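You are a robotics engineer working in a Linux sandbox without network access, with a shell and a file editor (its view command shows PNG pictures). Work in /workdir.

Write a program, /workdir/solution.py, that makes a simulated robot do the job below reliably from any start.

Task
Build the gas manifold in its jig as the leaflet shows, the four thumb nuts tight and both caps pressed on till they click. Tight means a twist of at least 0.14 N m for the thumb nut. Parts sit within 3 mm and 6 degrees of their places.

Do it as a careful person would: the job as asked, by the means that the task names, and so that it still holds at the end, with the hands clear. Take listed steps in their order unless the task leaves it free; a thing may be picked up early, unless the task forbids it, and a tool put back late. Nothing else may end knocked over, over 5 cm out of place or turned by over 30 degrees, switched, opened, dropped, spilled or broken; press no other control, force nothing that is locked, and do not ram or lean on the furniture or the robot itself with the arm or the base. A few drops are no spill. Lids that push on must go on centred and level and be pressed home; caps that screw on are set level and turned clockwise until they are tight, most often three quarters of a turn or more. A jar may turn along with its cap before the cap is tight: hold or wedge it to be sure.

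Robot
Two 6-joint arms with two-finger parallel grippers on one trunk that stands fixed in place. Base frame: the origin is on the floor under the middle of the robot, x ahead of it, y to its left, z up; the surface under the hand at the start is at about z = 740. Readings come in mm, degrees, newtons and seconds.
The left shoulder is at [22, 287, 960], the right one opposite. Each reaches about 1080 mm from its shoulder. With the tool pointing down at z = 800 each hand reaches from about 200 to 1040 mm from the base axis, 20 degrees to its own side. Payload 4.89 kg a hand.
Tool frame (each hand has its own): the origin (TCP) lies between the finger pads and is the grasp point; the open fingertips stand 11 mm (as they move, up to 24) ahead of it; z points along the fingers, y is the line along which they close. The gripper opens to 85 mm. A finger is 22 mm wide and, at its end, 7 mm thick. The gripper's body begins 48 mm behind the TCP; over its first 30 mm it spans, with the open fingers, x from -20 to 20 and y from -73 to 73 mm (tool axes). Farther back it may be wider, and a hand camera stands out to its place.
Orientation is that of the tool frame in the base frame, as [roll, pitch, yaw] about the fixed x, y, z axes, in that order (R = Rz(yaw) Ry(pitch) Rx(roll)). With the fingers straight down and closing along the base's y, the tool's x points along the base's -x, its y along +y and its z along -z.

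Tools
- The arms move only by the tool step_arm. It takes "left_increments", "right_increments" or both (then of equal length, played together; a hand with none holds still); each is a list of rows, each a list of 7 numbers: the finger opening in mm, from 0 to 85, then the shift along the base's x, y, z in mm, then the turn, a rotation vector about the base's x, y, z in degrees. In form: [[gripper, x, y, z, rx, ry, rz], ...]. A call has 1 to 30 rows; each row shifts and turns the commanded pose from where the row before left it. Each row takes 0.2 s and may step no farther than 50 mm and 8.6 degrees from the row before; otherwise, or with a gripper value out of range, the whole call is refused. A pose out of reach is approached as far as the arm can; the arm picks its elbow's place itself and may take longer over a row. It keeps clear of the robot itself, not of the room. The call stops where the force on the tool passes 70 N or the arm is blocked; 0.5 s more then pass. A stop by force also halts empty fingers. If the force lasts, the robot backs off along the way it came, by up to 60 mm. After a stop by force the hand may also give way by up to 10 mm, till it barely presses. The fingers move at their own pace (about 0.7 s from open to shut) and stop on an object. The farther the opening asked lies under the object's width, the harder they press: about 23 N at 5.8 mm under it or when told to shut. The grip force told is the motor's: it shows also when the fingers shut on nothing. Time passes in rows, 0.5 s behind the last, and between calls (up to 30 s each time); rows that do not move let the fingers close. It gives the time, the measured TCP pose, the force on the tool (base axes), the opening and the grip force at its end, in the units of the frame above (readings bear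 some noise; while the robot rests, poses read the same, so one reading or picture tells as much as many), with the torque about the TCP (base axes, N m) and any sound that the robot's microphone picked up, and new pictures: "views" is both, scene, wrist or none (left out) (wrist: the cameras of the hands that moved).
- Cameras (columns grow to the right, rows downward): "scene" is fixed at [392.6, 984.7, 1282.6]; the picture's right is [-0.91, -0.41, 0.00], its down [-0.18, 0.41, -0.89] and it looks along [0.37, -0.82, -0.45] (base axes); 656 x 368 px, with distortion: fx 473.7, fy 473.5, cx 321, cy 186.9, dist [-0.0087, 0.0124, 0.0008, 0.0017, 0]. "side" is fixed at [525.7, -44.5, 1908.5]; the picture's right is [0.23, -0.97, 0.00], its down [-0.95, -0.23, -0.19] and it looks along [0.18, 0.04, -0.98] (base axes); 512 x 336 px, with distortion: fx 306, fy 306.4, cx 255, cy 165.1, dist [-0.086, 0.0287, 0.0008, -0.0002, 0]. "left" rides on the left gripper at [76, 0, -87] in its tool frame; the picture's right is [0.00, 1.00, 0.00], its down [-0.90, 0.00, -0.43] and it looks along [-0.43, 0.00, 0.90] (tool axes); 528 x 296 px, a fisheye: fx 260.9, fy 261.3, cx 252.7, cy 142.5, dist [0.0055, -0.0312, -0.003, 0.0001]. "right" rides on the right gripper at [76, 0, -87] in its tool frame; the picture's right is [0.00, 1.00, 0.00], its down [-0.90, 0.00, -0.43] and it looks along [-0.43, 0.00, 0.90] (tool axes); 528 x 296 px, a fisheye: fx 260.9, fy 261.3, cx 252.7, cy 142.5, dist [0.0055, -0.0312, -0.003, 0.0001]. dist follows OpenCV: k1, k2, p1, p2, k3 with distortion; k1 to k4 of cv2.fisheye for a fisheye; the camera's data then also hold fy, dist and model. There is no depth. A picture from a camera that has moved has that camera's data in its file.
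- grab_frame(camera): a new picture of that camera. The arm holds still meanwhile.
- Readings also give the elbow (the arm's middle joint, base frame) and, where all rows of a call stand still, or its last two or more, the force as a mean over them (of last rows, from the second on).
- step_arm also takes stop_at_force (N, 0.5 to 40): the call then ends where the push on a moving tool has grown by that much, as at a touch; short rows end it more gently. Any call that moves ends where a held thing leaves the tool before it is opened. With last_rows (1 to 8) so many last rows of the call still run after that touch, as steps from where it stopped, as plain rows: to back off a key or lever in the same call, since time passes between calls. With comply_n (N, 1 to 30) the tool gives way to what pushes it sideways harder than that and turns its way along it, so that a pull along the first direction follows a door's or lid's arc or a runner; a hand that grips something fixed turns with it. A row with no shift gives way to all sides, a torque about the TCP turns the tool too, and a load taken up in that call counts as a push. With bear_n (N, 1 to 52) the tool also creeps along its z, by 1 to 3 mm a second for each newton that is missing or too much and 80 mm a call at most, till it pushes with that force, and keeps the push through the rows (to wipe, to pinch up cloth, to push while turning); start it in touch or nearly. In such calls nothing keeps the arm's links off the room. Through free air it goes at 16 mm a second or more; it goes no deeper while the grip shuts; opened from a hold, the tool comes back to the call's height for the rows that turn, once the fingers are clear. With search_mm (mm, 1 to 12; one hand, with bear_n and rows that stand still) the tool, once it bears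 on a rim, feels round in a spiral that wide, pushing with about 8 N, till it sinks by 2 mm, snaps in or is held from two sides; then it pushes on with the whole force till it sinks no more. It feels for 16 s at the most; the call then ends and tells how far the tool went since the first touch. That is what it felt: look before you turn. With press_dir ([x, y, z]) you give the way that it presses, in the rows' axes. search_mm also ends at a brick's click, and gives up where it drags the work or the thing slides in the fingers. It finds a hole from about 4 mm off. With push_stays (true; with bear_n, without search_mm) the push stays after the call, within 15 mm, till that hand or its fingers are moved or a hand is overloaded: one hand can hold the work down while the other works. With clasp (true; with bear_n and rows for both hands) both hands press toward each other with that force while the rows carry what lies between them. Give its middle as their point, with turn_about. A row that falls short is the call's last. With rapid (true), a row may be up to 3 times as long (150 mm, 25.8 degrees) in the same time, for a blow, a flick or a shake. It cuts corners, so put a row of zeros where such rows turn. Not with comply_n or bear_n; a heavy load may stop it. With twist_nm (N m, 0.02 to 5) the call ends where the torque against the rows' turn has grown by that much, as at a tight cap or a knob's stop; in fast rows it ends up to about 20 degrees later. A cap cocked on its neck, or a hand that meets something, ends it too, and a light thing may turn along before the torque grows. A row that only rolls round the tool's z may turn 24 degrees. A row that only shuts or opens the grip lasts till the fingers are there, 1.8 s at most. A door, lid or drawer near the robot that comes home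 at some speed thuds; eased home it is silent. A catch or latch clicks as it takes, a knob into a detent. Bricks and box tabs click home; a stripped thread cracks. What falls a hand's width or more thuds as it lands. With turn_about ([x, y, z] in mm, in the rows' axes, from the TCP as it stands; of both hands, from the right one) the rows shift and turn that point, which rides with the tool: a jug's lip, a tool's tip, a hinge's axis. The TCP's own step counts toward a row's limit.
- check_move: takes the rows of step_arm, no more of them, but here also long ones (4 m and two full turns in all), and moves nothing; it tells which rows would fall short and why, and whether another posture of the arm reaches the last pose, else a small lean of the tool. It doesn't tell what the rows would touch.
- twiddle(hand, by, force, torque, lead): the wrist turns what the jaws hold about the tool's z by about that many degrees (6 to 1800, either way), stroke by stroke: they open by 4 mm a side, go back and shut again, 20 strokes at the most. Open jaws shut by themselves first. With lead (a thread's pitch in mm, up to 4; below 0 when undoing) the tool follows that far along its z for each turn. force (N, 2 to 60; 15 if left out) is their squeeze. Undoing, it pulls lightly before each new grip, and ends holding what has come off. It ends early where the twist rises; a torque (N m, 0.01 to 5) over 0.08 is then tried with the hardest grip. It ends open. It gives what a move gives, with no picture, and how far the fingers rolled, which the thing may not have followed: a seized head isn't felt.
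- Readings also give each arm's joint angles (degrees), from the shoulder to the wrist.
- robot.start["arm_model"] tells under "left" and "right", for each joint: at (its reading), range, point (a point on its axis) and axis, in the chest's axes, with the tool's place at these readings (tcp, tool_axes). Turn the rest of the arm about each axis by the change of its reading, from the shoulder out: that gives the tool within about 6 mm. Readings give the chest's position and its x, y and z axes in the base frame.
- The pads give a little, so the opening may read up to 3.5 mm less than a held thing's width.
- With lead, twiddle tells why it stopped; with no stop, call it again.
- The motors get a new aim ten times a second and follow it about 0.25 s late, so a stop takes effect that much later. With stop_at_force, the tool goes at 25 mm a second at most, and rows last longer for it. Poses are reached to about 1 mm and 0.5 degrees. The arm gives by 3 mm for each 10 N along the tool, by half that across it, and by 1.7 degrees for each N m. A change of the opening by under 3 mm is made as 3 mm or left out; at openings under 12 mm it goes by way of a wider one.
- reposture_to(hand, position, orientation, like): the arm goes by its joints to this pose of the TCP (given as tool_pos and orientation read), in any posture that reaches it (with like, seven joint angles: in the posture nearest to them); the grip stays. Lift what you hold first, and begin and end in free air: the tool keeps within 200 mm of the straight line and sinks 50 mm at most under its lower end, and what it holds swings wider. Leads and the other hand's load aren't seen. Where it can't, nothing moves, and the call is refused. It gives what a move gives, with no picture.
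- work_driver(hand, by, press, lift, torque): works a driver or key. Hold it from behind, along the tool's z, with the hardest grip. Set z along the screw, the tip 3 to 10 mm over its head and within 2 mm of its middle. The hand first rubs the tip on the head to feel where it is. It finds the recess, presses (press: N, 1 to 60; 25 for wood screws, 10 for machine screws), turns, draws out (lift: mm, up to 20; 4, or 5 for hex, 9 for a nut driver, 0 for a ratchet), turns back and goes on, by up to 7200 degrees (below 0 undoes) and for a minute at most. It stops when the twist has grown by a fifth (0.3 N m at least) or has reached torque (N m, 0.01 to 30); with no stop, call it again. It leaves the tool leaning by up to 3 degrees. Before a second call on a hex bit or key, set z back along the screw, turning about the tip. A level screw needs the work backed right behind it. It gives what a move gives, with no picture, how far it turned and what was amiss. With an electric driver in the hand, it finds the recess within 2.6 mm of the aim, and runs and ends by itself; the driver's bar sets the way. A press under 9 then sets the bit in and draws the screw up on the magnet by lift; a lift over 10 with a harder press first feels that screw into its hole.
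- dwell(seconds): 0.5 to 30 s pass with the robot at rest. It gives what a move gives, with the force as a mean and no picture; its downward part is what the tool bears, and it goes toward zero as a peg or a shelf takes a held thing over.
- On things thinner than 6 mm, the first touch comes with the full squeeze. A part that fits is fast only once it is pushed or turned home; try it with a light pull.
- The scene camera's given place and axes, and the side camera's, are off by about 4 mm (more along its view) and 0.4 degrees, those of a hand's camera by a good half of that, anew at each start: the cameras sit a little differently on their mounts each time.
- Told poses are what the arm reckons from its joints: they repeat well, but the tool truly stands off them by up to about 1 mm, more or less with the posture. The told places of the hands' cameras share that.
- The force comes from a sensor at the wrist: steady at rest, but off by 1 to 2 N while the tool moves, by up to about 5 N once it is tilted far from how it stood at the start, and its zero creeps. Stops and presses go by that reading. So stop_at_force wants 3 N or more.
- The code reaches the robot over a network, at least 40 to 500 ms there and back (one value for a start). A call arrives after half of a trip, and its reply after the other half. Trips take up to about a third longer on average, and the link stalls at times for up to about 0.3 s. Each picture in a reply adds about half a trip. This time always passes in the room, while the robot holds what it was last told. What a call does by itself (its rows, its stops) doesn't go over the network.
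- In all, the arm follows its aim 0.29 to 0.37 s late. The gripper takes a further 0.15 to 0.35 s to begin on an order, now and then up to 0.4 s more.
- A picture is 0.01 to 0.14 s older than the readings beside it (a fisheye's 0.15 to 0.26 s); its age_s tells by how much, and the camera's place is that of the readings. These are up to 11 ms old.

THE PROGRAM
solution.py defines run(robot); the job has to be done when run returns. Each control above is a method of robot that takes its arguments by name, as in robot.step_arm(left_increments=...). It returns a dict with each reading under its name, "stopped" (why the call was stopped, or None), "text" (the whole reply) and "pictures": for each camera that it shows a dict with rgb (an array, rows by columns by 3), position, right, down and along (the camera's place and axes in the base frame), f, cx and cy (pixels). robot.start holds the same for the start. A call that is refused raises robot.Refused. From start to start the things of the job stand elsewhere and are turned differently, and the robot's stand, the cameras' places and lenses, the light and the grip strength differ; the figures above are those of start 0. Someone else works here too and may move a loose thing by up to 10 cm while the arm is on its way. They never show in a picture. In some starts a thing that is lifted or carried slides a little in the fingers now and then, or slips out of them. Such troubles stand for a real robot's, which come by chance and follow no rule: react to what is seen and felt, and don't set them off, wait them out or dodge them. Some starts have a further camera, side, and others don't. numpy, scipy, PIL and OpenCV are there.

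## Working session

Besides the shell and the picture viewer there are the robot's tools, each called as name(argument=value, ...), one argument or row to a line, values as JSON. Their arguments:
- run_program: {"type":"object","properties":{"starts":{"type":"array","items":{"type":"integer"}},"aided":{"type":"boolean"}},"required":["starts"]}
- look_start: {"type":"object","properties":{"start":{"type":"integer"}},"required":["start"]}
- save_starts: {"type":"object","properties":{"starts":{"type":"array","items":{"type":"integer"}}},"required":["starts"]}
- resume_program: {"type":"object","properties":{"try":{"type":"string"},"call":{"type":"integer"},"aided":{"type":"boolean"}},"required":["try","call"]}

Start 0 reads:
clock: 0.0
left_tool_pos: [542.0, 142.3, 1102.5]
left_orientation: [180.0, 0.0, -179.9]
left_contact_force: [0.0, 0.0, 0.0]
left_torque: [0.0, 0.0, 0.0]
left_opening: 85.2
left_grasp_force: 0.1
left_joint angles: [16.0, 6.7, 0.0, 88.8, 95.5, 90.0, 16.1]
left_elbow: [105.9, 400.0, 1382.0]
right_tool_pos: [635.0, -352.0, 1011.7]
right_orientation: [180.0, 0.0, -180.0]
right_contact_force: [0.0, 0.0, 0.0]
right_torque: [0.0, 0.0, 0.0]
right_opening: 85.2
right_grasp_force: 0.1
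right_joint angles: [-6.6, 12.3, 0.0, 95.7, 108.1, 90.0, -6.6]
right_elbow: [150.9, -423.9, 1375.0]
chest position: [0.0, 0.1, 959.9]
chest axes: [[1.0, -0.0002, 0.0], [0.0002, 1.0, 0.0], [0.0, 0.0, 1.0]]
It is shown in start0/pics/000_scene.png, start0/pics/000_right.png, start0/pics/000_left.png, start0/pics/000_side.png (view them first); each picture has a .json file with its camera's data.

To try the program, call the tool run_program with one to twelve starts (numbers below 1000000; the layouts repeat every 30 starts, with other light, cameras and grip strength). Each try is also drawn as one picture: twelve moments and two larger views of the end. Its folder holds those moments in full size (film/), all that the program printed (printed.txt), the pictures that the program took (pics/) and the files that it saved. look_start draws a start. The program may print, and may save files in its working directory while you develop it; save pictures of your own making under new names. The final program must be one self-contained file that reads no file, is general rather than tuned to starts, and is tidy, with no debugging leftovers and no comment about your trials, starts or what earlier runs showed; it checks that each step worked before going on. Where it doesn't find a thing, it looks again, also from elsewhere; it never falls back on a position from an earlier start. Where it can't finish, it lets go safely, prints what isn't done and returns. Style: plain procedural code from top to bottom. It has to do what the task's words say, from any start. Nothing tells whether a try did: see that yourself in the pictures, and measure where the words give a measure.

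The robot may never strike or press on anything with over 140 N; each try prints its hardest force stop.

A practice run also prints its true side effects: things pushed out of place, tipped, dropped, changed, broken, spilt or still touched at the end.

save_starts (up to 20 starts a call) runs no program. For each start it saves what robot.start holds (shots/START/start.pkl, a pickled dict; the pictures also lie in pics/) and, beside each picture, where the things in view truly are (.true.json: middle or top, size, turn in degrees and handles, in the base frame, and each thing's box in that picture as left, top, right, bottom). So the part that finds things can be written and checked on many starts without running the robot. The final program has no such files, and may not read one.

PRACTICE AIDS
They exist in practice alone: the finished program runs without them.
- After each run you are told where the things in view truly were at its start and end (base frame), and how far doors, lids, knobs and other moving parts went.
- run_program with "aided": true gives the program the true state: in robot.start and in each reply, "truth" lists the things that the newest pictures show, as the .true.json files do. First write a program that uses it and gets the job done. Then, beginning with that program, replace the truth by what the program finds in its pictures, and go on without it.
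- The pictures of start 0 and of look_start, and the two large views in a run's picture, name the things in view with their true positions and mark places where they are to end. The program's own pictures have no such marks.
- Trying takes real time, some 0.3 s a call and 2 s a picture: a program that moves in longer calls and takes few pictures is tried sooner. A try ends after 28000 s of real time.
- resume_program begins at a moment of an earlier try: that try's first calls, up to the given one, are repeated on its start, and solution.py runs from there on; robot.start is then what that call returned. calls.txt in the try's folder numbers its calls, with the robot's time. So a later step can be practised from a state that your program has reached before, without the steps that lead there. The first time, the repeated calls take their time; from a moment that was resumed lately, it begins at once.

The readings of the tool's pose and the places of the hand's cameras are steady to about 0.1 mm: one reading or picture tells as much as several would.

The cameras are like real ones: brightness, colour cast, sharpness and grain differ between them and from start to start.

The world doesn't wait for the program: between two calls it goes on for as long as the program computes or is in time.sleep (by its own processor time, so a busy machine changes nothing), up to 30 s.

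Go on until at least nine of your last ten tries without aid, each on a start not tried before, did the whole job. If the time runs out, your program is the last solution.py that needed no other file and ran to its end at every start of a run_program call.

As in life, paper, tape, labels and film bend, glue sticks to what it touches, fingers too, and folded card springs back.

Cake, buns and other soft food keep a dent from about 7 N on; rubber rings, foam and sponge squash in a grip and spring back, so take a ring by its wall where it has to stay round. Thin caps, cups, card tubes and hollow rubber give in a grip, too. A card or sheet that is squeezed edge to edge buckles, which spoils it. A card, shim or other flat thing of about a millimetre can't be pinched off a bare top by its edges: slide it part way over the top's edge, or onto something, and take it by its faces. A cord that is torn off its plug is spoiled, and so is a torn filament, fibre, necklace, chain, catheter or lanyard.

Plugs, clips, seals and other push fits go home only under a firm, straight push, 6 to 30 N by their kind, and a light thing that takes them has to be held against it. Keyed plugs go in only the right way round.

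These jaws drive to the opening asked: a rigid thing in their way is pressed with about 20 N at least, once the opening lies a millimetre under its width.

```bash
cd /workdir; ls -laR . | head -60; nproc; free -g; python3 -V; python3 -c "import cv2, scipy, numpy; print(cv2.__version__, scipy.__version__, numpy.__version__)"
```

```text
.:
total 16
drwxr-xr-x  4 agent agent 4096 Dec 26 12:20 .
drwxr-xr-x 22 root  root  4096 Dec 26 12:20 ..
drwxr-xr-x  2 agent agent 4096 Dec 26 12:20 pics
drwxr-xr-x  3 agent agent 4096 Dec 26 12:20 start0

./pics:
total 8
drwxr-xr-x 2 agent agent 4096 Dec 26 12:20 .
drwxr-xr-x 4 agent agent 4096 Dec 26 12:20 ..

./start0:
total 12
drwxr-xr-x 3 agent agent 4096 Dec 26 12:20 .
drwxr-xr-x 4 agent agent 4096 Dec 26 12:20 ..
drwxr-xr-x 2 agent agent 4096 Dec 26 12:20 pics

./start0/pics:
total 1096
drwxr-xr-x 2 agent agent   4096 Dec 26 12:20 .
drwxr-xr-x 3 agent agent   4096 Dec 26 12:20 ..
-rw-r--r-- 1 agent agent    261 Jan  1  1970 000_left.json
-rw-r--r-- 1 agent agent 214094 Jan  1  1970 000_left.png
-rw-r--r-- 1 agent agent    271 Jan  1  1970 000_right.json
-rw-r--r-- 1 agent agent 256937 Jan  1  1970 000_right.png
-rw-r--r-- 1 agent agent    274 Jan  1  1970 000_scene.json
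-rw-r--r-- 1 agent agent 372787 Jan  1  1970 000_scene.png
-rw-r--r-- 1 agent agent    272 Jan  1  1970 000_side.json
-rw-r--r-- 1 agent agent 243225 Jan  1  1970 000_side.png
2
               total        used        free      shared  buff/cache   available
Mem:               3           0           3           0           0           3
Swap:              0           0           0
Python 3.13.15
4.12.0 1.16.1 2.3.5
```

View /workdir/start0/pics/000_scene.png

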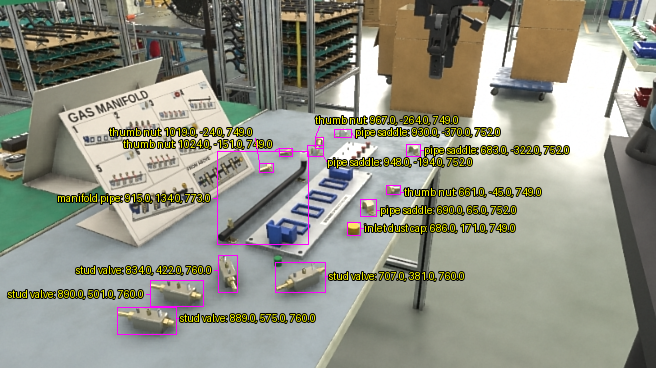

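View /workdir/start0/pics/000_right.png

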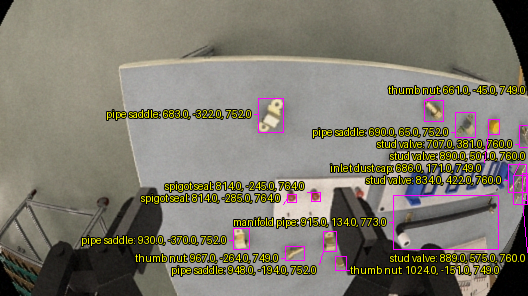

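View /workdir/start0/pics/000_left.png

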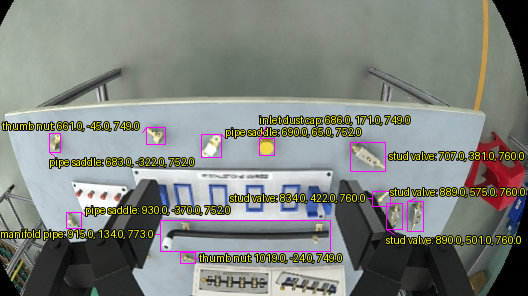

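View /workdir/start0/pics/000_side.png

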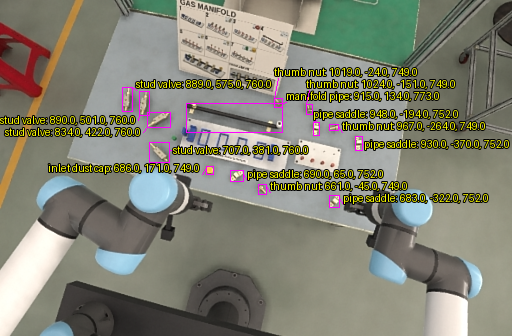

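save_starts(
  starts=[0,1,2,3,4,5,6,7,8,9,10,11,12,13,14,15,16,17,18,19],
)

```text
shots/0: start.pkl, pics/000_scene.true.json, pics/000_right.true.json, pics/000_left.true.json, pics/000_side.true.json
shots/1: start.pkl, pics/000_scene.true.json, pics/000_right.true.json, pics/000_left.true.json, pics/000_side.true.json
shots/2: start.pkl, pics/000_scene.true.json, pics/000_right.true.json, pics/000_left.true.json, pics/000_side.true.json
shots/3: start.pkl, pics/000_scene.true.json, pics/000_right.true.json, pics/000_left.true.json, pics/000_side.true.json
shots/4: start.pkl, pics/000_scene.true.json, pics/000_right.true.json, pics/000_left.true.json, pics/000_side.true.json
shots/5: start.pkl, pics/000_scene.true.json, pics/000_right.true.json, pics/000_left.true.json, pics/000_side.true.json
shots/6: start.pkl, pics/000_scene.true.json, pics/000_right.true.json, pics/000_left.true.json, pics/000_side.true.json
shots/7: start.pkl, pics/000_scene.true.json, pics/000_right.true.json, pics/000_left.true.json, pics/000_side.true.json
shots/8: start.pkl, pics/000_scene.true.json, pics/000_right.true.json, pics/000_left.true.json, pics/000_side.true.json
shots/9: start.pkl, pics/000_scene.true.json, pics/000_right.true.json, pics/000_left.true.json, pics/000_side.true.json
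shots/10: start.pkl, pics/000_scene.true.json, pics/000_right.true.json, pics/000_left.true.json, pics/000_side.true.json
shots/11: start.pkl, pics/000_scene.true.json, pics/000_right.true.json, pics/000_left.true.json, pics/000_side.true.json
shots/12: start.pkl, pics/000_scene.true.json, pics/000_right.true.json, pics/000_left.true.json, pics/000_side.true.json
shots/13: start.pkl, pics/000_scene.true.json, pics/000_right.true.json, pics/000_left.true.json, pics/000_side.true.json
shots/14: start.pkl, pics/000_scene.true.json, pics/000_right.true.json, pics/000_left.true.json, pics/000_side.true.json
shots/15: start.pkl, pics/000_scene.true.json, pics/000_right.true.json, pics/000_left.true.json, pics/000_side.true.json
shots/16: start.pkl, pics/000_scene.true.json, pics/000_right.true.json, pics/000_left.true.json, pics/000_side.true.json
shots/17: start.pkl, pics/000_scene.true.json, pics/000_right.true.json, pics/000_left.true.json, pics/000_side.true.json
shots/18: start.pkl, pics/000_scene.true.json, pics/000_right.true.json, pics/000_left.true.json, pics/000_side.true.json
shots/19: start.pkl, pics/000_scene.true.json, pics/000_right.true.json, pics/000_left.true.json, pics/000_side.true.json
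```

```bash
cd /workdir; cat start0/pics/*.json; ls -R shots | head -40; cat shots/0/pics/*scene*.true.json
```

```text
{"position": [466.1, 141.7, 1190.6], "right": [0.0, 1.0, -0.0], "down": [0.9035, -0.0, 0.4287], "along": [0.4287, -0.0001, -0.9035], "f": 260.9, "cx": 252.7, "cy": 142.5, "fy": 261.3, "dist": [0.0055, -0.0312, -0.003, 0.0001], "model": "fisheye", "age_s": 0.19}{"position": [561.0, -351.6, 1098.7], "right": [0.0018, 1.0, 0.0002], "down": [0.9032, -0.0017, 0.4291], "along": [0.4291, -0.0006, -0.9032], "f": 260.9, "cx": 252.7, "cy": 142.5, "fy": 261.3, "dist": [0.0055, -0.0312, -0.003, 0.0001], "model": "fisheye", "age_s": 0.243}{"position": [392.6, 984.7, 1282.6], "right": [-0.9112, -0.412, 0.0], "down": [-0.1839, 0.4067, -0.8948], "along": [0.3686, -0.8154, -0.4464], "f": 473.7, "cx": 321.0, "cy": 186.9, "fy": 473.5, "dist": [-0.0087, 0.0124, 0.0008, 0.0017, 0], "model": "radial", "age_s": 0.023}{"position": [525.7, -44.5, 1908.5], "right": [0.234, -0.9722, 0.0], "down": [-0.9548, -0.2298, -0.1887], "along": [0.1835, 0.0442, -0.982], "f": 306.0, "cx": 255.0, "cy": 165.1, "fy": 306.4, "dist": [-0.086, 0.0287, 0.0008, -0.0002, 0], "model": "radial", "age_s": 0.037}shots:
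0
1
10
11
12
13
14
15
16
17
18
19
2
3
4
5
6
7
8
9

shots/0:
pics
start.pkl

shots/0/pics:
000_left.json
000_left.png
000_left.true.json
000_right.json
000_right.png
000_right.true.json
000_scene.json
000_scene.png
000_scene.true.json
000_side.json
000_side.png
000_side.true.json

{"time_s": 0.0, "things": [{"name": "manifold pipe", "centre": [915.0, 134.0, 773.0], "size": [387.0, 44.0, 67.0], "yaw": -91.0, "tilt": 0, "foot_top_z": [740.0, 807.0], "box": [217, 151, 308, 244]}, {"name": "stud valve", "centre": [890.0, 501.0, 760.0], "size": [24.0, 101.0, 40.0], "yaw": 97.0, "tilt": 0, "foot_top_z": [740.0, 780.0], "box": [150, 280, 203, 306]}, {"name": "pipe saddle", "centre": [930.0, -370.0, 752.0], "size": [18.0, 53.0, 23.0], "yaw": 107.0, "tilt": 0, "foot_top_z": [740.0, 763.0], "box": [334, 129, 351, 137]}, {"name": "stud valve", "centre": [707.0, 381.0, 760.0], "size": [24.0, 101.0, 40.0], "yaw": 149.0, "tilt": 0, "foot_top_z": [740.0, 780.0], "box": [275, 262, 325, 292]}, {"name": "pipe saddle", "centre": [690.0, 65.0, 752.0], "size": [18.0, 53.0, 23.0], "yaw": 52.0, "tilt": 0, "foot_top_z": [740.0, 763.0], "box": [360, 199, 376, 216]}, {"name": "stud valve", "centre": [834.0, 422.0, 760.0], "size": [24.0, 101.0, 40.0], "yaw": -132.0, "tilt": 0, "foot_top_z": [740.0, 780.0], "box": [218, 255, 237, 292]}, {"name": "spigot seal", "centre": [814.0, -245.0, 764.0], "size": [14.0, 14.0, 4.0], "yaw": -90.0, "tilt": 0, "foot_top_z": [762.0, 766.0]}, {"name": "pipe saddle", "centre": [948.0, -194.0, 752.0], "size": [18.0, 53.0, 23.0], "yaw": 95.0, "tilt": 0, "foot_top_z": [740.0, 763.0], "box": [307, 145, 323, 156]}, {"name": "stud valve", "centre": [889.0, 575.0, 760.0], "size": [24.0, 101.0, 40.0], "yaw": 101.0, "tilt": 0, "foot_top_z": [740.0, 780.0], "box": [117, 307, 176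, 334]}, {"name": "spigot seal", "centre": [814.0, -285.0, 764.0], "size": [14.0, 14.0, 4.0], "yaw": -90.0, "tilt": 0, "foot_top_z": [762.0, 766.0]}, {"name": "pipe saddle", "centre": [683.0, -322.0, 752.0], "size": [18.0, 53.0, 23.0], "yaw": 62.0, "tilt": 0, "foot_top_z": [740.0, 763.0], "box": [406, 144, 420, 156]}, {"name": "thumb nut", "centre": [1024.0, -151.0, 749.0], "size": [22.0, 22.0, 35.0], "yaw": -48.0, "tilt": 77, "foot_top_z": [730.0, 768.0], "box": [279, 148, 292, 156]}, {"name": "thumb nut", "centre": [1019.0, -24.0, 749.0], "size": [22.0, 22.0, 35.0], "yaw": -29.0, "tilt": 77, "foot_top_z": [730.0, 768.0], "box": [259, 163, 273, 172]}, {"name": "thumb nut", "centre": [661.0, -45.0, 749.0], "size": [22.0, 22.0, 35.0], "yaw": 167.0, "tilt": 77, "foot_top_z": [730.0, 768.0], "box": [386, 185, 400, 194]}, {"name": "thumb nut", "centre": [967.0, -264.0, 749.0], "size": [22.0, 22.0, 35.0], "yaw": 38.0, "tilt": 77, "foot_top_z": [730.0, 768.0], "box": [315, 137, 323, 148]}, {"name": "inlet dust cap", "centre": [686.0, 171.0, 749.0], "size": [27.0, 27.0, 18.0], "yaw": 4.0, "tilt": 0, "foot_top_z": [740.0, 758.0], "box": [347, 222, 360, 235]}]}
```

save_starts(
  starts=[20,21,22,23,24,25,26,27,28,29,30,31,32,33,34,35,36,37,38,39],
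)

```text
shots/20: start.pkl, pics/000_scene.true.json, pics/000_right.true.json, pics/000_left.true.json, pics/000_side.true.json
shots/21: start.pkl, pics/000_scene.true.json, pics/000_right.true.json, pics/000_left.true.json, pics/000_side.true.json
shots/22: start.pkl, pics/000_scene.true.json, pics/000_right.true.json, pics/000_left.true.json, pics/000_side.true.json
shots/23: start.pkl, pics/000_scene.true.json, pics/000_right.true.json, pics/000_left.true.json, pics/000_side.true.json
shots/24: start.pkl, pics/000_scene.true.json, pics/000_right.true.json, pics/000_left.true.json, pics/000_side.true.json
shots/25: start.pkl, pics/000_scene.true.json, pics/000_right.true.json, pics/000_left.true.json, pics/000_side.true.json
shots/26: start.pkl, pics/000_scene.true.json, pics/000_right.true.json, pics/000_left.true.json, pics/000_side.true.json
shots/27: start.pkl, pics/000_scene.true.json, pics/000_right.true.json, pics/000_left.true.json, pics/000_side.true.json
shots/28: start.pkl, pics/000_scene.true.json, pics/000_right.true.json, pics/000_left.true.json, pics/000_side.true.json
shots/29: start.pkl, pics/000_scene.true.json, pics/000_right.true.json, pics/000_left.true.json, pics/000_side.true.json
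shots/30: start.pkl, pics/000_scene.true.json, pics/000_right.true.json, pics/000_left.true.json, pics/000_side.true.json
shots/31: start.pkl, pics/000_scene.true.json, pics/000_right.true.json, pics/000_left.true.json, pics/000_side.true.json
shots/32: start.pkl, pics/000_scene.true.json, pics/000_right.true.json, pics/000_left.true.json, pics/000_side.true.json
shots/33: start.pkl, pics/000_scene.true.json, pics/000_right.true.json, pics/000_left.true.json, pics/000_side.true.json
shots/34: start.pkl, pics/000_scene.true.json, pics/000_right.true.json, pics/000_left.true.json, pics/000_side.true.json
shots/35: start.pkl, pics/000_scene.true.json, pics/000_right.true.json, pics/000_left.true.json, pics/000_side.true.json
shots/36: start.pkl, pics/000_scene.true.json, pics/000_right.true.json, pics/000_left.true.json, pics/000_side.true.json
shots/37: start.pkl, pics/000_scene.true.json, pics/000_right.true.json, pics/000_left.true.json, pics/000_side.true.json
shots/38: start.pkl, pics/000_scene.true.json, pics/000_right.true.json, pics/000_left.true.json, pics/000_side.true.json
shots/39: start.pkl, pics/000_scene.true.json, pics/000_right.true.json, pics/000_left.true.json, pics/000_side.true.json
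```

```bash
cd /workdir; python3 -c "
import pickle, json, glob
s=pickle.load(open('shots/0/start.pkl','rb'))
for k,v in s.items():
    if k=='pictures':
        for c,p in v.items():
            print(c,{a:(b if a!='rgb' else b.shape) for a,b in p.items()})
    else: print(k, repr(v))
for c in ['left','right','side']:
    print(c)
    d=json.load(open(f'shots/0/pics/000_{c}.true.json'))
    for t in d['things']: print('  ',t)
"
```

```text
stopped None
text 'clock: 0.0\nleft_tool_pos: [542.0, 142.3, 1102.5]\nleft_orientation: [180.0, 0.0, -179.9]\nleft_contact_force: [0.0, 0.0, 0.0]\nleft_torque: [0.0, 0.0, 0.0]\nleft_opening: 85.2\nleft_grasp_force: 0.1\nleft_joint angles: [16.0, 6.7, 0.0, 88.8, 95.5, 90.0, 16.1]\nleft_elbow: [105.9, 400.0, 1382.0]\nright_tool_pos: [635.0, -352.0, 1011.7]\nright_orientation: [180.0, 0.0, -180.0]\nright_contact_force: [0.0, 0.0, 0.0]\nright_torque: [0.0, 0.0, 0.0]\nright_opening: 85.2\nright_grasp_force: 0.1\nright_joint angles: [-6.6, 12.3, 0.0, 95.7, 108.1, 90.0, -6.6]\nright_elbow: [150.9, -423.9, 1375.0]\nchest position: [0.0, 0.1, 959.9]\nchest axes: [[1.0, -0.0002, 0.0], [0.0002, 1.0, 0.0], [0.0, 0.0, 1.0]]'
clock 0.0
left_tool_pos [542.0, 142.3, 1102.5]
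left_orientation [180.0, 0.0, -179.9]
left_contact_force [0.0, 0.0, 0.0]
left_torque [0.0, 0.0, 0.0]
left_opening 85.2
left_grasp_force 0.1
left_joint angles [16.0, 6.7, 0.0, 88.8, 95.5, 90.0, 16.1]
left_elbow [105.9, 400.0, 1382.0]
right_tool_pos [635.0, -352.0, 1011.7]
right_orientation [180.0, 0.0, -180.0]
right_contact_force [0.0, 0.0, 0.0]
right_torque [0.0, 0.0, 0.0]
right_opening 85.2
right_grasp_force 0.1
right_joint angles [-6.6, 12.3, 0.0, 95.7, 108.1, 90.0, -6.6]
right_elbow [150.9, -423.9, 1375.0]
chest position [0.0, 0.1, 959.9]
chest axes [[1.0, -0.0002, 0.0], [0.0002, 1.0, 0.0], [0.0, 0.0, 1.0]]
scene {'position': array([ 392.6,  984.7, 1282.6]), 'right': array([-0.9112, -0.412 ,  0.    ]), 'down': array([-0.1839,  0.4067, -0.8948]), 'along': array([ 0.3686, -0.8154, -0.4464]), 'f': 473.7, 'cx': 321.0, 'cy': 186.9, 'fy': 473.5, 'dist': array([-0.0087,  0.0124,  0.0008,  0.0017,  0.    ]), 'model': 'radial', 'age_s': 0.023, 'rgb': (368, 656, 3)}
right {'position': array([ 561. , -351.6, 1098.7]), 'right': array([1.8e-03, 1.0e+00, 2.0e-04]), 'down': array([ 0.9032, -0.0017,  0.4291]), 'along': array([ 4.291e-01, -6.000e-04, -9.032e-01]), 'f': 260.9, 'cx': 252.7, 'cy': 142.5, 'fy': 261.3, 'dist': array([ 0.0055, -0.0312, -0.003 ,  0.0001]), 'model': 'fisheye', 'age_s': 0.243, 'rgb': (296, 528, 3)}
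left {'position': array([ 466.1,  141.7, 1190.6]), 'right': array([ 0.,  1., -0.]), 'down': array([ 0.9035, -0.    ,  0.4287]), 'along': array([ 4.287e-01, -1.000e-04, -9.035e-01]), 'f': 260.9, 'cx': 252.7, 'cy': 142.5, 'fy': 261.3, 'dist': array([ 0.0055, -0.0312, -0.003 ,  0.0001]), 'model': 'fisheye', 'age_s': 0.19, 'rgb': (296, 528, 3)}
side {'position': array([ 525.7,  -44.5, 1908.5]), 'right': array([ 0.234 , -0.9722,  0.    ]), 'down': array([-0.9548, -0.2298, -0.1887]), 'along': array([ 0.1835,  0.0442, -0.982 ]), 'f': 306.0, 'cx': 255.0, 'cy': 165.1, 'fy': 306.4, 'dist': array([-0.086 ,  0.0287,  0.0008, -0.0002,  0.    ]), 'model': 'radial', 'age_s': 0.037, 'rgb': (336, 512, 3)}
arm_model {'left': {'at': [15.99, 6.69, 0.0, 88.81, 95.53, 89.97, 16.07], 'range': [[-170.0, 170.0], [-95.0, 112.0], [0.0, 0.0], [2.0, 164.0], [-66.0, 273.0], [-170.0, 170.0], [-175.0, 175.0]], 'point': [[60.0, 420.0, 0.0], [22.0, 287.3, 0.0], [22.0, 287.3, 0.0], [105.7, 399.6, 422.1], [480.8, 292.2, 384.5], [445.8, 170.1, 384.5], [542.0, 142.5, 284.5]], 'axis': [[0.0, 0.0, -1.0], [0.2754, 0.9613, 0.0], [0.0, 0.0, 0.0], [0.2754, 0.9613, 0.0], [-0.2754, -0.9613, 0.0], [0.9613, -0.2754, 0.0004], [-0.0003, 0.0006, 1.0]], 'slides': [False, False, False, False, False, False, False], 'tcp': [542.0, 142.4, 142.5], 'tool_axes': [[-1.0, -0.0015, -0.0003], [-0.0015, 1.0, -0.0006], [0.0003, -0.0006, -1.0]]}, 'right': {'at': [-6.62, 12.33, 0.0, 95.73, 108.1, 90.02, -6.63], 'range': [[-170.0, 170.0], [-95.0, 112.0], [0.0, 0.0], [2.0, 164.0], [-66.0, 273.0], [-170.0, 170.0], [-175.0, 175.0]], 'point': [[60.0, -420.0, 0.0], [75.9, -282.9, 0.0], [75.9, -282.9, 0.0], [151.0, -423.5, 415.2], [521.2, -466.5, 293.7], [535.8, -340.3, 293.7], [635.2, -351.9, 193.8]], 'axis': [[0.0, 0.0, 1.0], [0.1153, 0.9933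, 0.0], [0.0, 0.0, 0.0], [0.1153, 0.9933, 0.0], [-0.1153, -0.9933, 0.0], [-0.9933, 0.1153, -0.0007], [0.0007, -0.0005, -1.0]], 'slides': [False, False, False, False, False, False, False], 'tcp': [635.3, -352.0, 51.7], 'tool_axes': [[-1.0, -0.0001, -0.0007], [-0.0001, 1.0, -0.0005], [0.0007, -0.0005, -1.0]]}}
left
   {'name': 'manifold pipe', 'centre': [915.0, 134.0, 773.0], 'size': [387.0, 44.0, 67.0], 'yaw': -91.0, 'tilt': 0, 'foot_top_z': [740.0, 807.0], 'box': [160, 220, 330, 251]}
   {'name': 'stud valve', 'centre': [890.0, 501.0, 760.0], 'size': [24.0, 101.0, 40.0], 'yaw': 97.0, 'tilt': 0, 'foot_top_z': [740.0, 780.0], 'box': [386, 203, 402, 229]}
   {'name': 'pipe saddle', 'centre': [930.0, -370.0, 752.0], 'size': [18.0, 53.0, 23.0], 'yaw': 107.0, 'tilt': 0, 'foot_top_z': [740.0, 763.0], 'box': [66, 212, 81, 228]}
   {'name': 'stud valve', 'centre': [707.0, 381.0, 760.0], 'size': [24.0, 101.0, 40.0], 'yaw': 149.0, 'tilt': 0, 'foot_top_z': [740.0, 780.0], 'box': [350, 142, 385, 171]}
   {'name': 'pipe saddle', 'centre': [690.0, 65.0, 752.0], 'size': [18.0, 53.0, 23.0], 'yaw': 52.0, 'tilt': 0, 'foot_top_z': [740.0, 763.0], 'box': [201, 134, 221, 157]}
   {'name': 'stud valve', 'centre': [834.0, 422.0, 760.0], 'size': [24.0, 101.0, 40.0], 'yaw': -132.0, 'tilt': 0, 'foot_top_z': [740.0, 780.0], 'box': [372, 191, 390, 206]}
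   {'name': 'spigot seal', 'centre': [814.0, -245.0, 764.0], 'size': [14.0, 14.0, 4.0], 'yaw': -90.0, 'tilt': 0, 'foot_top_z': [762.0, 766.0]}
   {'name': 'pipe saddle', 'centre': [948.0, -194.0, 752.0], 'size': [18.0, 53.0, 23.0], 'yaw': 95.0, 'tilt': 0, 'foot_top_z': [740.0, 763.0]}
   {'name': 'stud valve', 'centre': [889.0, 575.0, 760.0], 'size': [24.0, 101.0, 40.0], 'yaw': 101.0, 'tilt': 0, 'foot_top_z': [740.0, 780.0], 'box': [407, 201, 423, 231]}
   {'name': 'spigot seal', 'centre': [814.0, -285.0, 764.0], 'size': [14.0, 14.0, 4.0], 'yaw': -90.0, 'tilt': 0, 'foot_top_z': [762.0, 766.0]}
   {'name': 'pipe saddle', 'centre': [683.0, -322.0, 752.0], 'size': [18.0, 53.0, 23.0], 'yaw': 62.0, 'tilt': 0, 'foot_top_z': [740.0, 763.0], 'box': [49, 133, 60, 152]}
   {'name': 'thumb nut', 'centre': [1024.0, -151.0, 749.0], 'size': [22.0, 22.0, 35.0], 'yaw': -48.0, 'tilt': 77, 'foot_top_z': [730.0, 768.0]}
   {'name': 'thumb nut', 'centre': [1019.0, -24.0, 749.0], 'size': [22.0, 22.0, 35.0], 'yaw': -29.0, 'tilt': 77, 'foot_top_z': [730.0, 768.0], 'box': [180, 252, 195, 263]}
   {'name': 'thumb nut', 'centre': [661.0, -45.0, 749.0], 'size': [22.0, 22.0, 35.0], 'yaw': 167.0, 'tilt': 77, 'foot_top_z': [730.0, 768.0], 'box': [146, 127, 165, 144]}
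   {'name': 'thumb nut', 'centre': [967.0, -264.0, 749.0], 'size': [22.0, 22.0, 35.0], 'yaw': 38.0, 'tilt': 77, 'foot_top_z': [730.0, 768.0]}
   {'name': 'inlet dust cap', 'centre': [686.0, 171.0, 749.0], 'size': [27.0, 27.0, 18.0], 'yaw': 4.0, 'tilt': 0, 'foot_top_z': [740.0, 758.0], 'box': [259, 138, 274, 155]}
right
   {'name': 'manifold pipe', 'centre': [915.0, 134.0, 773.0], 'size': [387.0, 44.0, 67.0], 'yaw': -91.0, 'tilt': 0, 'foot_top_z': [740.0, 807.0], 'box': [393, 195, 498, 249]}
   {'name': 'stud valve', 'centre': [890.0, 501.0, 760.0], 'size': [24.0, 101.0, 40.0], 'yaw': 97.0, 'tilt': 0, 'foot_top_z': [740.0, 780.0], 'box': [513, 175, 527, 204]}
   {'name': 'pipe saddle', 'centre': [930.0, -370.0, 752.0], 'size': [18.0, 53.0, 23.0], 'yaw': 107.0, 'tilt': 0, 'foot_top_z': [740.0, 763.0], 'box': [233, 228, 249, 249]}
   {'name': 'stud valve', 'centre': [707.0, 381.0, 760.0], 'size': [24.0, 101.0, 40.0], 'yaw': 149.0, 'tilt': 0, 'foot_top_z': [740.0, 780.0], 'box': [519, 125, 530, 147]}
   {'name': 'pipe saddle', 'centre': [690.0, 65.0, 752.0], 'size': [18.0, 53.0, 23.0], 'yaw': 52.0, 'tilt': 0, 'foot_top_z': [740.0, 763.0], 'box': [455, 112, 475, 137]}
   {'name': 'stud valve', 'centre': [834.0, 422.0, 760.0], 'size': [24.0, 101.0, 40.0], 'yaw': -132.0, 'tilt': 0, 'foot_top_z': [740.0, 780.0], 'box': [508, 164, 526, 192]}
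   {'name': 'spigot seal', 'centre': [814.0, -245.0, 764.0], 'size': [14.0, 14.0, 4.0], 'yaw': -90.0, 'tilt': 0, 'foot_top_z': [762.0, 766.0], 'box': [311, 192, 320, 201]}
   {'name': 'pipe saddle', 'centre': [948.0, -194.0, 752.0], 'size': [18.0, 53.0, 23.0], 'yaw': 95.0, 'tilt': 0, 'foot_top_z': [740.0, 763.0], 'box': [323, 231, 336, 251]}
   {'name': 'stud valve', 'centre': [889.0, 575.0, 760.0], 'size': [24.0, 101.0, 40.0], 'yaw': 101.0, 'tilt': 0, 'foot_top_z': [740.0, 780.0], 'box': [522, 173, 532, 200]}
   {'name': 'spigot seal', 'centre': [814.0, -285.0, 764.0], 'size': [14.0, 14.0, 4.0], 'yaw': -90.0, 'tilt': 0, 'foot_top_z': [762.0, 766.0], 'box': [287, 194, 296, 202]}
   {'name': 'pipe saddle', 'centre': [683.0, -322.0, 752.0], 'size': [18.0, 53.0, 23.0], 'yaw': 62.0, 'tilt': 0, 'foot_top_z': [740.0, 763.0], 'box': [258, 98, 283, 132]}
   {'name': 'thumb nut', 'centre': [1024.0, -151.0, 749.0], 'size': [22.0, 22.0, 35.0], 'yaw': -48.0, 'tilt': 77, 'foot_top_z': [730.0, 768.0], 'box': [335, 256, 346, 270]}
   {'name': 'thumb nut', 'centre': [1019.0, -24.0, 749.0], 'size': [22.0, 22.0, 35.0], 'yaw': -29.0, 'tilt': 77, 'foot_top_z': [730.0, 768.0]}
   {'name': 'thumb nut', 'centre': [661.0, -45.0, 749.0], 'size': [22.0, 22.0, 35.0], 'yaw': 167.0, 'tilt': 77, 'foot_top_z': [730.0, 768.0], 'box': [424, 100, 443, 121]}
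   {'name': 'thumb nut', 'centre': [967.0, -264.0, 749.0], 'size': [22.0, 22.0, 35.0], 'yaw': 38.0, 'tilt': 77, 'foot_top_z': [730.0, 768.0], 'box': [285, 246, 304, 260]}
   {'name': 'inlet dust cap', 'centre': [686.0, 171.0, 749.0], 'size': [27.0, 27.0, 18.0], 'yaw': 4.0, 'tilt': 0, 'foot_top_z': [740.0, 758.0], 'box': [488, 119, 499, 134]}
side
   {'name': 'manifold pipe', 'centre': [915.0, 134.0, 773.0], 'size': [387.0, 44.0, 67.0], 'yaw': -91.0, 'tilt': 0, 'foot_top_z': [740.0, 807.0], 'box': [186, 103, 282, 132]}
   {'name': 'stud valve', 'centre': [890.0, 501.0, 760.0], 'size': [24.0, 101.0, 40.0], 'yaw': 97.0, 'tilt': 0, 'foot_top_z': [740.0, 780.0], 'box': [139, 91, 149, 115]}
   {'name': 'pipe saddle', 'centre': [930.0, -370.0, 752.0], 'size': [18.0, 53.0, 23.0], 'yaw': 107.0, 'tilt': 0, 'foot_top_z': [740.0, 763.0], 'box': [355, 136, 362, 150]}
   {'name': 'stud valve', 'centre': [707.0, 381.0, 760.0], 'size': [24.0, 101.0, 40.0], 'yaw': 149.0, 'tilt': 0, 'foot_top_z': [740.0, 780.0], 'box': [149, 142, 169, 162]}
   {'name': 'pipe saddle', 'centre': [690.0, 65.0, 752.0], 'size': [18.0, 53.0, 23.0], 'yaw': 52.0, 'tilt': 0, 'foot_top_z': [740.0, 763.0], 'box': [230, 170, 243, 181]}
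   {'name': 'stud valve', 'centre': [834.0, 422.0, 760.0], 'size': [24.0, 101.0, 40.0], 'yaw': -132.0, 'tilt': 0, 'foot_top_z': [740.0, 780.0], 'box': [147, 112, 170, 127]}
   {'name': 'spigot seal', 'centre': [814.0, -245.0, 764.0], 'size': [14.0, 14.0, 4.0], 'yaw': -90.0, 'tilt': 0, 'foot_top_z': [762.0, 766.0]}
   {'name': 'pipe saddle', 'centre': [948.0, -194.0, 752.0], 'size': [18.0, 53.0, 23.0], 'yaw': 95.0, 'tilt': 0, 'foot_top_z': [740.0, 763.0], 'box': [313, 122, 319, 135]}
   {'name': 'stud valve', 'centre': [889.0, 575.0, 760.0], 'size': [24.0, 101.0, 40.0], 'yaw': 101.0, 'tilt': 0, 'foot_top_z': [740.0, 780.0], 'box': [122, 87, 132, 111]}
   {'name': 'spigot seal', 'centre': [814.0, -285.0, 764.0], 'size': [14.0, 14.0, 4.0], 'yaw': -90.0, 'tilt': 0, 'foot_top_z': [762.0, 766.0]}
   {'name': 'pipe saddle', 'centre': [683.0, -322.0, 752.0], 'size': [18.0, 53.0, 23.0], 'yaw': 62.0, 'tilt': 0, 'foot_top_z': [740.0, 763.0], 'box': [329, 195, 339, 207]}
   {'name': 'thumb nut', 'centre': [1024.0, -151.0, 749.0], 'size': [22.0, 22.0, 35.0], 'yaw': -48.0, 'tilt': 77, 'foot_top_z': [730.0, 768.0], 'box': [306, 104, 312, 114]}
   {'name': 'thumb nut', 'centre': [1019.0, -24.0, 749.0], 'size': [22.0, 22.0, 35.0], 'yaw': -29.0, 'tilt': 77, 'foot_top_z': [730.0, 768.0], 'box': [274, 98, 282, 107]}
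   {'name': 'thumb nut', 'centre': [661.0, -45.0, 749.0], 'size': [22.0, 22.0, 35.0], 'yaw': 167.0, 'tilt': 77, 'foot_top_z': [730.0, 768.0], 'box': [258, 184, 266, 194]}
   {'name': 'thumb nut', 'centre': [967.0, -264.0, 749.0], 'size': [22.0, 22.0, 35.0], 'yaw': 38.0, 'tilt': 77, 'foot_top_z': [730.0, 768.0], 'box': [329, 124, 338, 130]}
   {'name': 'inlet dust cap', 'centre': [686.0, 171.0, 749.0], 'size': [27.0, 27.0, 18.0], 'yaw': 4.0, 'tilt': 0, 'foot_top_z': [740.0, 758.0], 'box': [206, 166, 213, 174]}
```

look_start(
  start=1,
)

```text
clock: 0.0
left_tool_pos: [520.8, 206.8, 1092.0]
left_orientation: [-179.9, 0.1, 180.0]
left_contact_force: [0.0, 0.0, 0.0]
left_torque: [0.0, 0.0, 0.0]
left_opening: 85.2
left_grasp_force: 0.0
left_joint angles: [9.5, 0.1, 0.0, 97.4, 97.5, 89.9, 9.5]
left_elbow: [59.0, 412.9, 1385.2]
right_tool_pos: [634.4, -402.1, 1048.6]
right_orientation: [180.0, 0.0, -179.9]
right_contact_force: [0.0, 0.0, 0.0]
right_torque: [0.0, 0.0, 0.0]
right_opening: 85.2
right_grasp_force: 0.1
right_joint angles: [-11.7, 10.4, 0.0, 92.5, 102.9, 90.0, -11.8]
right_elbow: [136.0, -429.0, 1377.9]
chest position: [-0.3, 0.1, 959.8]
chest axes: [[1.0, 0.0, 0.0], [0.0, 1.0, 0.0], [0.0, 0.0, 1.0]]
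pictures: runs/003_start1/pics/000_scene.png, runs/003_start1/pics/000_right.png, runs/003_start1/pics/000_left.png, runs/003_start1/pics/000_side.png
```

View /workdir/runs/003_start1/pics/000_scene.png

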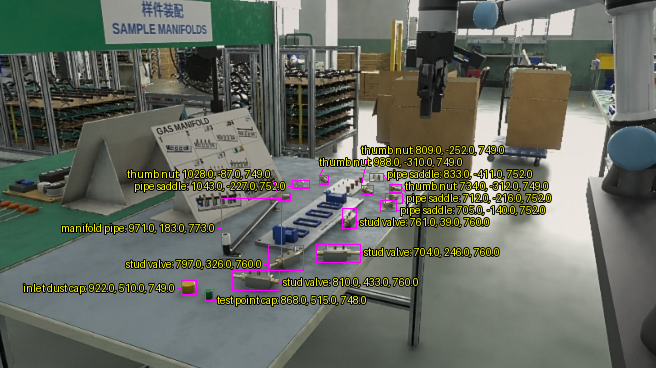

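```bash
cd /workdir; mkdir -p tmp; python3 -c "
import pickle, json, glob, cv2, numpy as np
ims=[]
for i in range(12):
    s=pickle.load(open(f'shots/{i}/start.pkl','rb'))
    ims.append(s['pictures']['side']['rgb'][20:250,40:480])
rows=[np.hstack(ims[i:i+3]) for i in range(0,12,3)]
cv2.imwrite('tmp/side.png',np.vstack(rows)[:,:,::-1])
for i in range(40):
    s=pickle.load(open(f'shots/{i}/start.pkl','rb'))
    print(i,list(s['pictures']),s['left_tool_pos'],s['right_tool_pos'],s['pictures']['scene']['position'],s['chest position'])
s=pickle.load(open(f'shots/0/start.pkl','rb'))
im=s['pictures']['scene']['rgb'][50:330,30:440]
cv2.imwrite('tmp/a.png',cv2.resize(im,None,fx=3.5,fy=3.5,interpolation=cv2.INTER_CUBIC)[:,:,::-1])
"
```

```text
0 ['scene', 'right', 'left', 'side'] [542.0, 142.3, 1102.5] [635.0, -352.0, 1011.7] [ 392.6  984.7 1282.6] [0.0, 0.1, 959.9]
1 ['scene', 'right', 'left', 'side'] [520.8, 206.8, 1092.0] [634.4, -402.1, 1048.6] [ 300.  1226.3 1245.2] [-0.3, 0.1, 959.8]
2 ['scene', 'right', 'left', 'side'] [579.2, 242.2, 1006.5] [670.9, -431.7, 999.7] [ 121.4  787.7 1247.3] [-0.1, -0.1, 960.1]
3 ['scene', 'right', 'left', 'side'] [515.0, 220.8, 1076.0] [567.4, -281.3, 1051.1] [ 615.9  977.9 1248.7] [-0.1, -0.1, 960.0]
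4 ['scene', 'right', 'left', 'side'] [619.9, 225.3, 1075.4] [620.8, -226.7, 1100.3] [ 463.8 -828.7 1076.3] [0.1, 0.1, 959.9]
5 ['scene', 'right', 'left', 'side'] [654.1, 267.8, 1091.1] [610.6, -201.6, 1107.0] [ 105.2  776.1 1221.6] [0.1, 0.0, 959.9]
6 ['scene', 'right', 'left', 'side'] [614.0, 293.6, 1032.0] [680.4, -341.4, 1075.7] [ 466.4 -856.  1108. ] [-0.0, -0.0, 960.0]
7 ['scene', 'right', 'left', 'side'] [515.5, 220.9, 1066.9] [718.7, -290.8, 1004.8] [ 425.7 1068.8 1163.6] [-0.1, -0.0, 960.0]
8 ['scene', 'right', 'left', 'side'] [519.1, 211.1, 1109.5] [611.8, -241.8, 1006.4] [ 505.6  989.7 1255.5] [0.1, 0.1, 960.2]
9 ['scene', 'right', 'left', 'side'] [525.1, 196.1, 1095.4] [519.7, -210.0, 1012.8] [ 311.  -633.  1121.1] [0.1, 0.0, 960.1]
10 ['scene', 'right', 'left', 'side'] [673.6, 236.9, 1041.8] [571.5, -302.7, 1084.4] [-125.  -830.9 1343.4] [0.2, 0.2, 960.0]
11 ['scene', 'right', 'left', 'side'] [587.3, 246.5, 1100.1] [613.8, -345.1, 1069.6] [ 600.9 -956.2 1130.5] [-0.1, 0.1, 960.0]
12 ['scene', 'right', 'left', 'side'] [599.3, 256.2, 1091.4] [695.4, -354.6, 1061.1] [ 546.3 -817.  1221.8] [-0.1, -0.0, 960.1]
13 ['scene', 'right', 'left', 'side'] [631.6, 299.4, 1054.9] [505.1, -242.5, 1080.9] [ 406.3 -784.5 1085.3] [-0.1, 0.1, 960.2]
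14 ['scene', 'right', 'left', 'side'] [522.5, 203.6, 1044.7] [612.4, -218.1, 1072.4] [ 534.4  994.1 1264.1] [-0.0, 0.0, 959.9]
15 ['scene', 'right', 'left', 'side'] [588.6, 213.3, 1077.7] [606.0, -361.8, 1099.7] [ 237.8 -806.6 1176.8] [0.0, 0.1, 960.0]
16 ['scene', 'right', 'left', 'side'] [560.8, 265.1, 1036.8] [659.5, -231.5, 1078.8] [ 124.3  751.  1322.3] [0.1, 0.0, 960.1]
17 ['scene', 'right', 'left', 'side'] [534.1, 169.3, 1053.3] [591.3, -313.2, 1054.4] [ 164.  -736.8 1205.6] [0.1, -0.0, 959.9]
18 ['scene', 'right', 'left', 'side'] [589.8, 216.6, 1009.7] [542.4, -263.3, 1088.6] [ 186.2 -840.9 1112.1] [0.1, 0.1, 960.1]
19 ['scene', 'right', 'left', 'side'] [517.1, 217.2, 1075.0] [536.8, -306.6, 1106.1] [ 366.4 -789.1 1124.3] [0.1, 0.1, 960.0]
20 ['scene', 'right', 'left', 'side'] [589.9, 341.7, 1082.8] [634.8, -256.7, 1039.5] [ 156.2  858.8 1235.7] [0.1, -0.2, 959.9]
21 ['scene', 'right', 'left', 'side'] [534.5, 168.7, 1055.8] [606.8, -291.4, 1067.8] [ 210.8  882.6 1153.7] [0.2, 0.1, 960.1]
22 ['scene', 'right', 'left', 'side'] [539.5, 154.4, 1093.1] [615.9, -363.2, 1091.5] [ 622.   965.1 1256.5] [0.1, 0.0, 960.2]
23 ['scene', 'right', 'left', 'side'] [550.6, 105.0, 1080.2] [592.9, -428.9, 999.8] [ 112.2  685.1 1335.2] [-0.0, 0.0, 960.0]
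24 ['scene', 'right', 'left', 'side'] [531.4, 294.6, 1059.5] [652.1, -251.9, 1086.2] [  12.8  864.1 1125.7] [0.1, 0.1, 960.0]
25 ['scene', 'right', 'left', 'side'] [527.2, 192.1, 1002.4] [617.5, -250.9, 1077.8] [ 704.8 -910.8 1131.2] [0.1, -0.2, 959.9]
26 ['scene', 'right', 'left', 'side'] [551.5, 99.9, 1042.4] [645.0, -353.2, 1097.1] [ 364.7  855.3 1278.3] [-0.0, -0.1, 960.0]
27 ['scene', 'right', 'left', 'side'] [513.7, 225.0, 1057.7] [511.8, -228.4, 1071.0] [  70.1 -513.9 1220.7] [0.1, -0.1, 960.0]
28 ['scene', 'right', 'left', 'side'] [507.7, 350.4, 1106.1] [626.2, -235.1, 1018.9] [ 411.1 -723.7 1113.8] [0.1, -0.1, 959.9]
29 ['scene', 'right', 'left', 'side'] [689.8, 319.1, 1055.2] [618.6, -241.7, 1016.5] [ 494.1 -834.8 1118.8] [0.0, -0.1, 960.0]
30 ['scene', 'right', 'left', 'side'] [541.0, 147.5, 1095.7] [618.1, -328.1, 1021.2] [ 328.7  976.3 1228.7] [-0.1, -0.0, 960.1]
31 ['scene', 'right', 'left', 'side'] [611.4, 249.0, 1035.1] [571.3, -284.0, 1050.3] [ 470.5  899.1 1234.2] [0.1, 0.1, 960.1]
32 ['scene', 'right', 'left', 'side'] [530.1, 183.6, 1079.7] [633.7, -299.6, 1103.8] [ 274.9 -871.7 1143. ] [-0.1, 0.0, 960.0]
33 ['scene', 'right', 'left', 'side'] [606.4, 198.1, 1014.0] [705.4, -326.2, 1016.3] [ 175.   827.1 1169.9] [0.0, -0.1, 960.1]
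34 ['scene', 'right', 'left', 'side'] [549.2, 253.7, 1035.1] [536.9, -161.1, 1084.3] [ 377.4  964.1 1117.3] [0.0, -0.2, 960.1]
35 ['scene', 'right', 'left', 'side'] [612.3, 259.9, 1056.8] [530.2, -181.9, 1044.0] [ 172.   863.8 1129.7] [0.1, -0.0, 960.1]
36 ['scene', 'right', 'left', 'side'] [512.9, 226.7, 1096.5] [608.8, -240.8, 1009.1] [ 436.5  881.8 1325.5] [0.1, -0.1, 960.0]
37 ['scene', 'right', 'left', 'side'] [531.9, 176.6, 1037.4] [566.3, -224.9, 1068.3] [ 122.2  883.6 1249.4] [0.1, 0.3, 959.9]
38 ['scene', 'right', 'left', 'side'] [648.0, 291.2, 1055.4] [687.9, -303.3, 1047.2] [ 211.9  823.1 1332.5] [0.2, 0.3, 960.1]
39 ['scene', 'right', 'left', 'side'] [533.0, 309.5, 1009.3] [666.4, -282.9, 1058.9] [ 384.2 -696.8 1102.9] [0.1, -0.2, 960.1]
```

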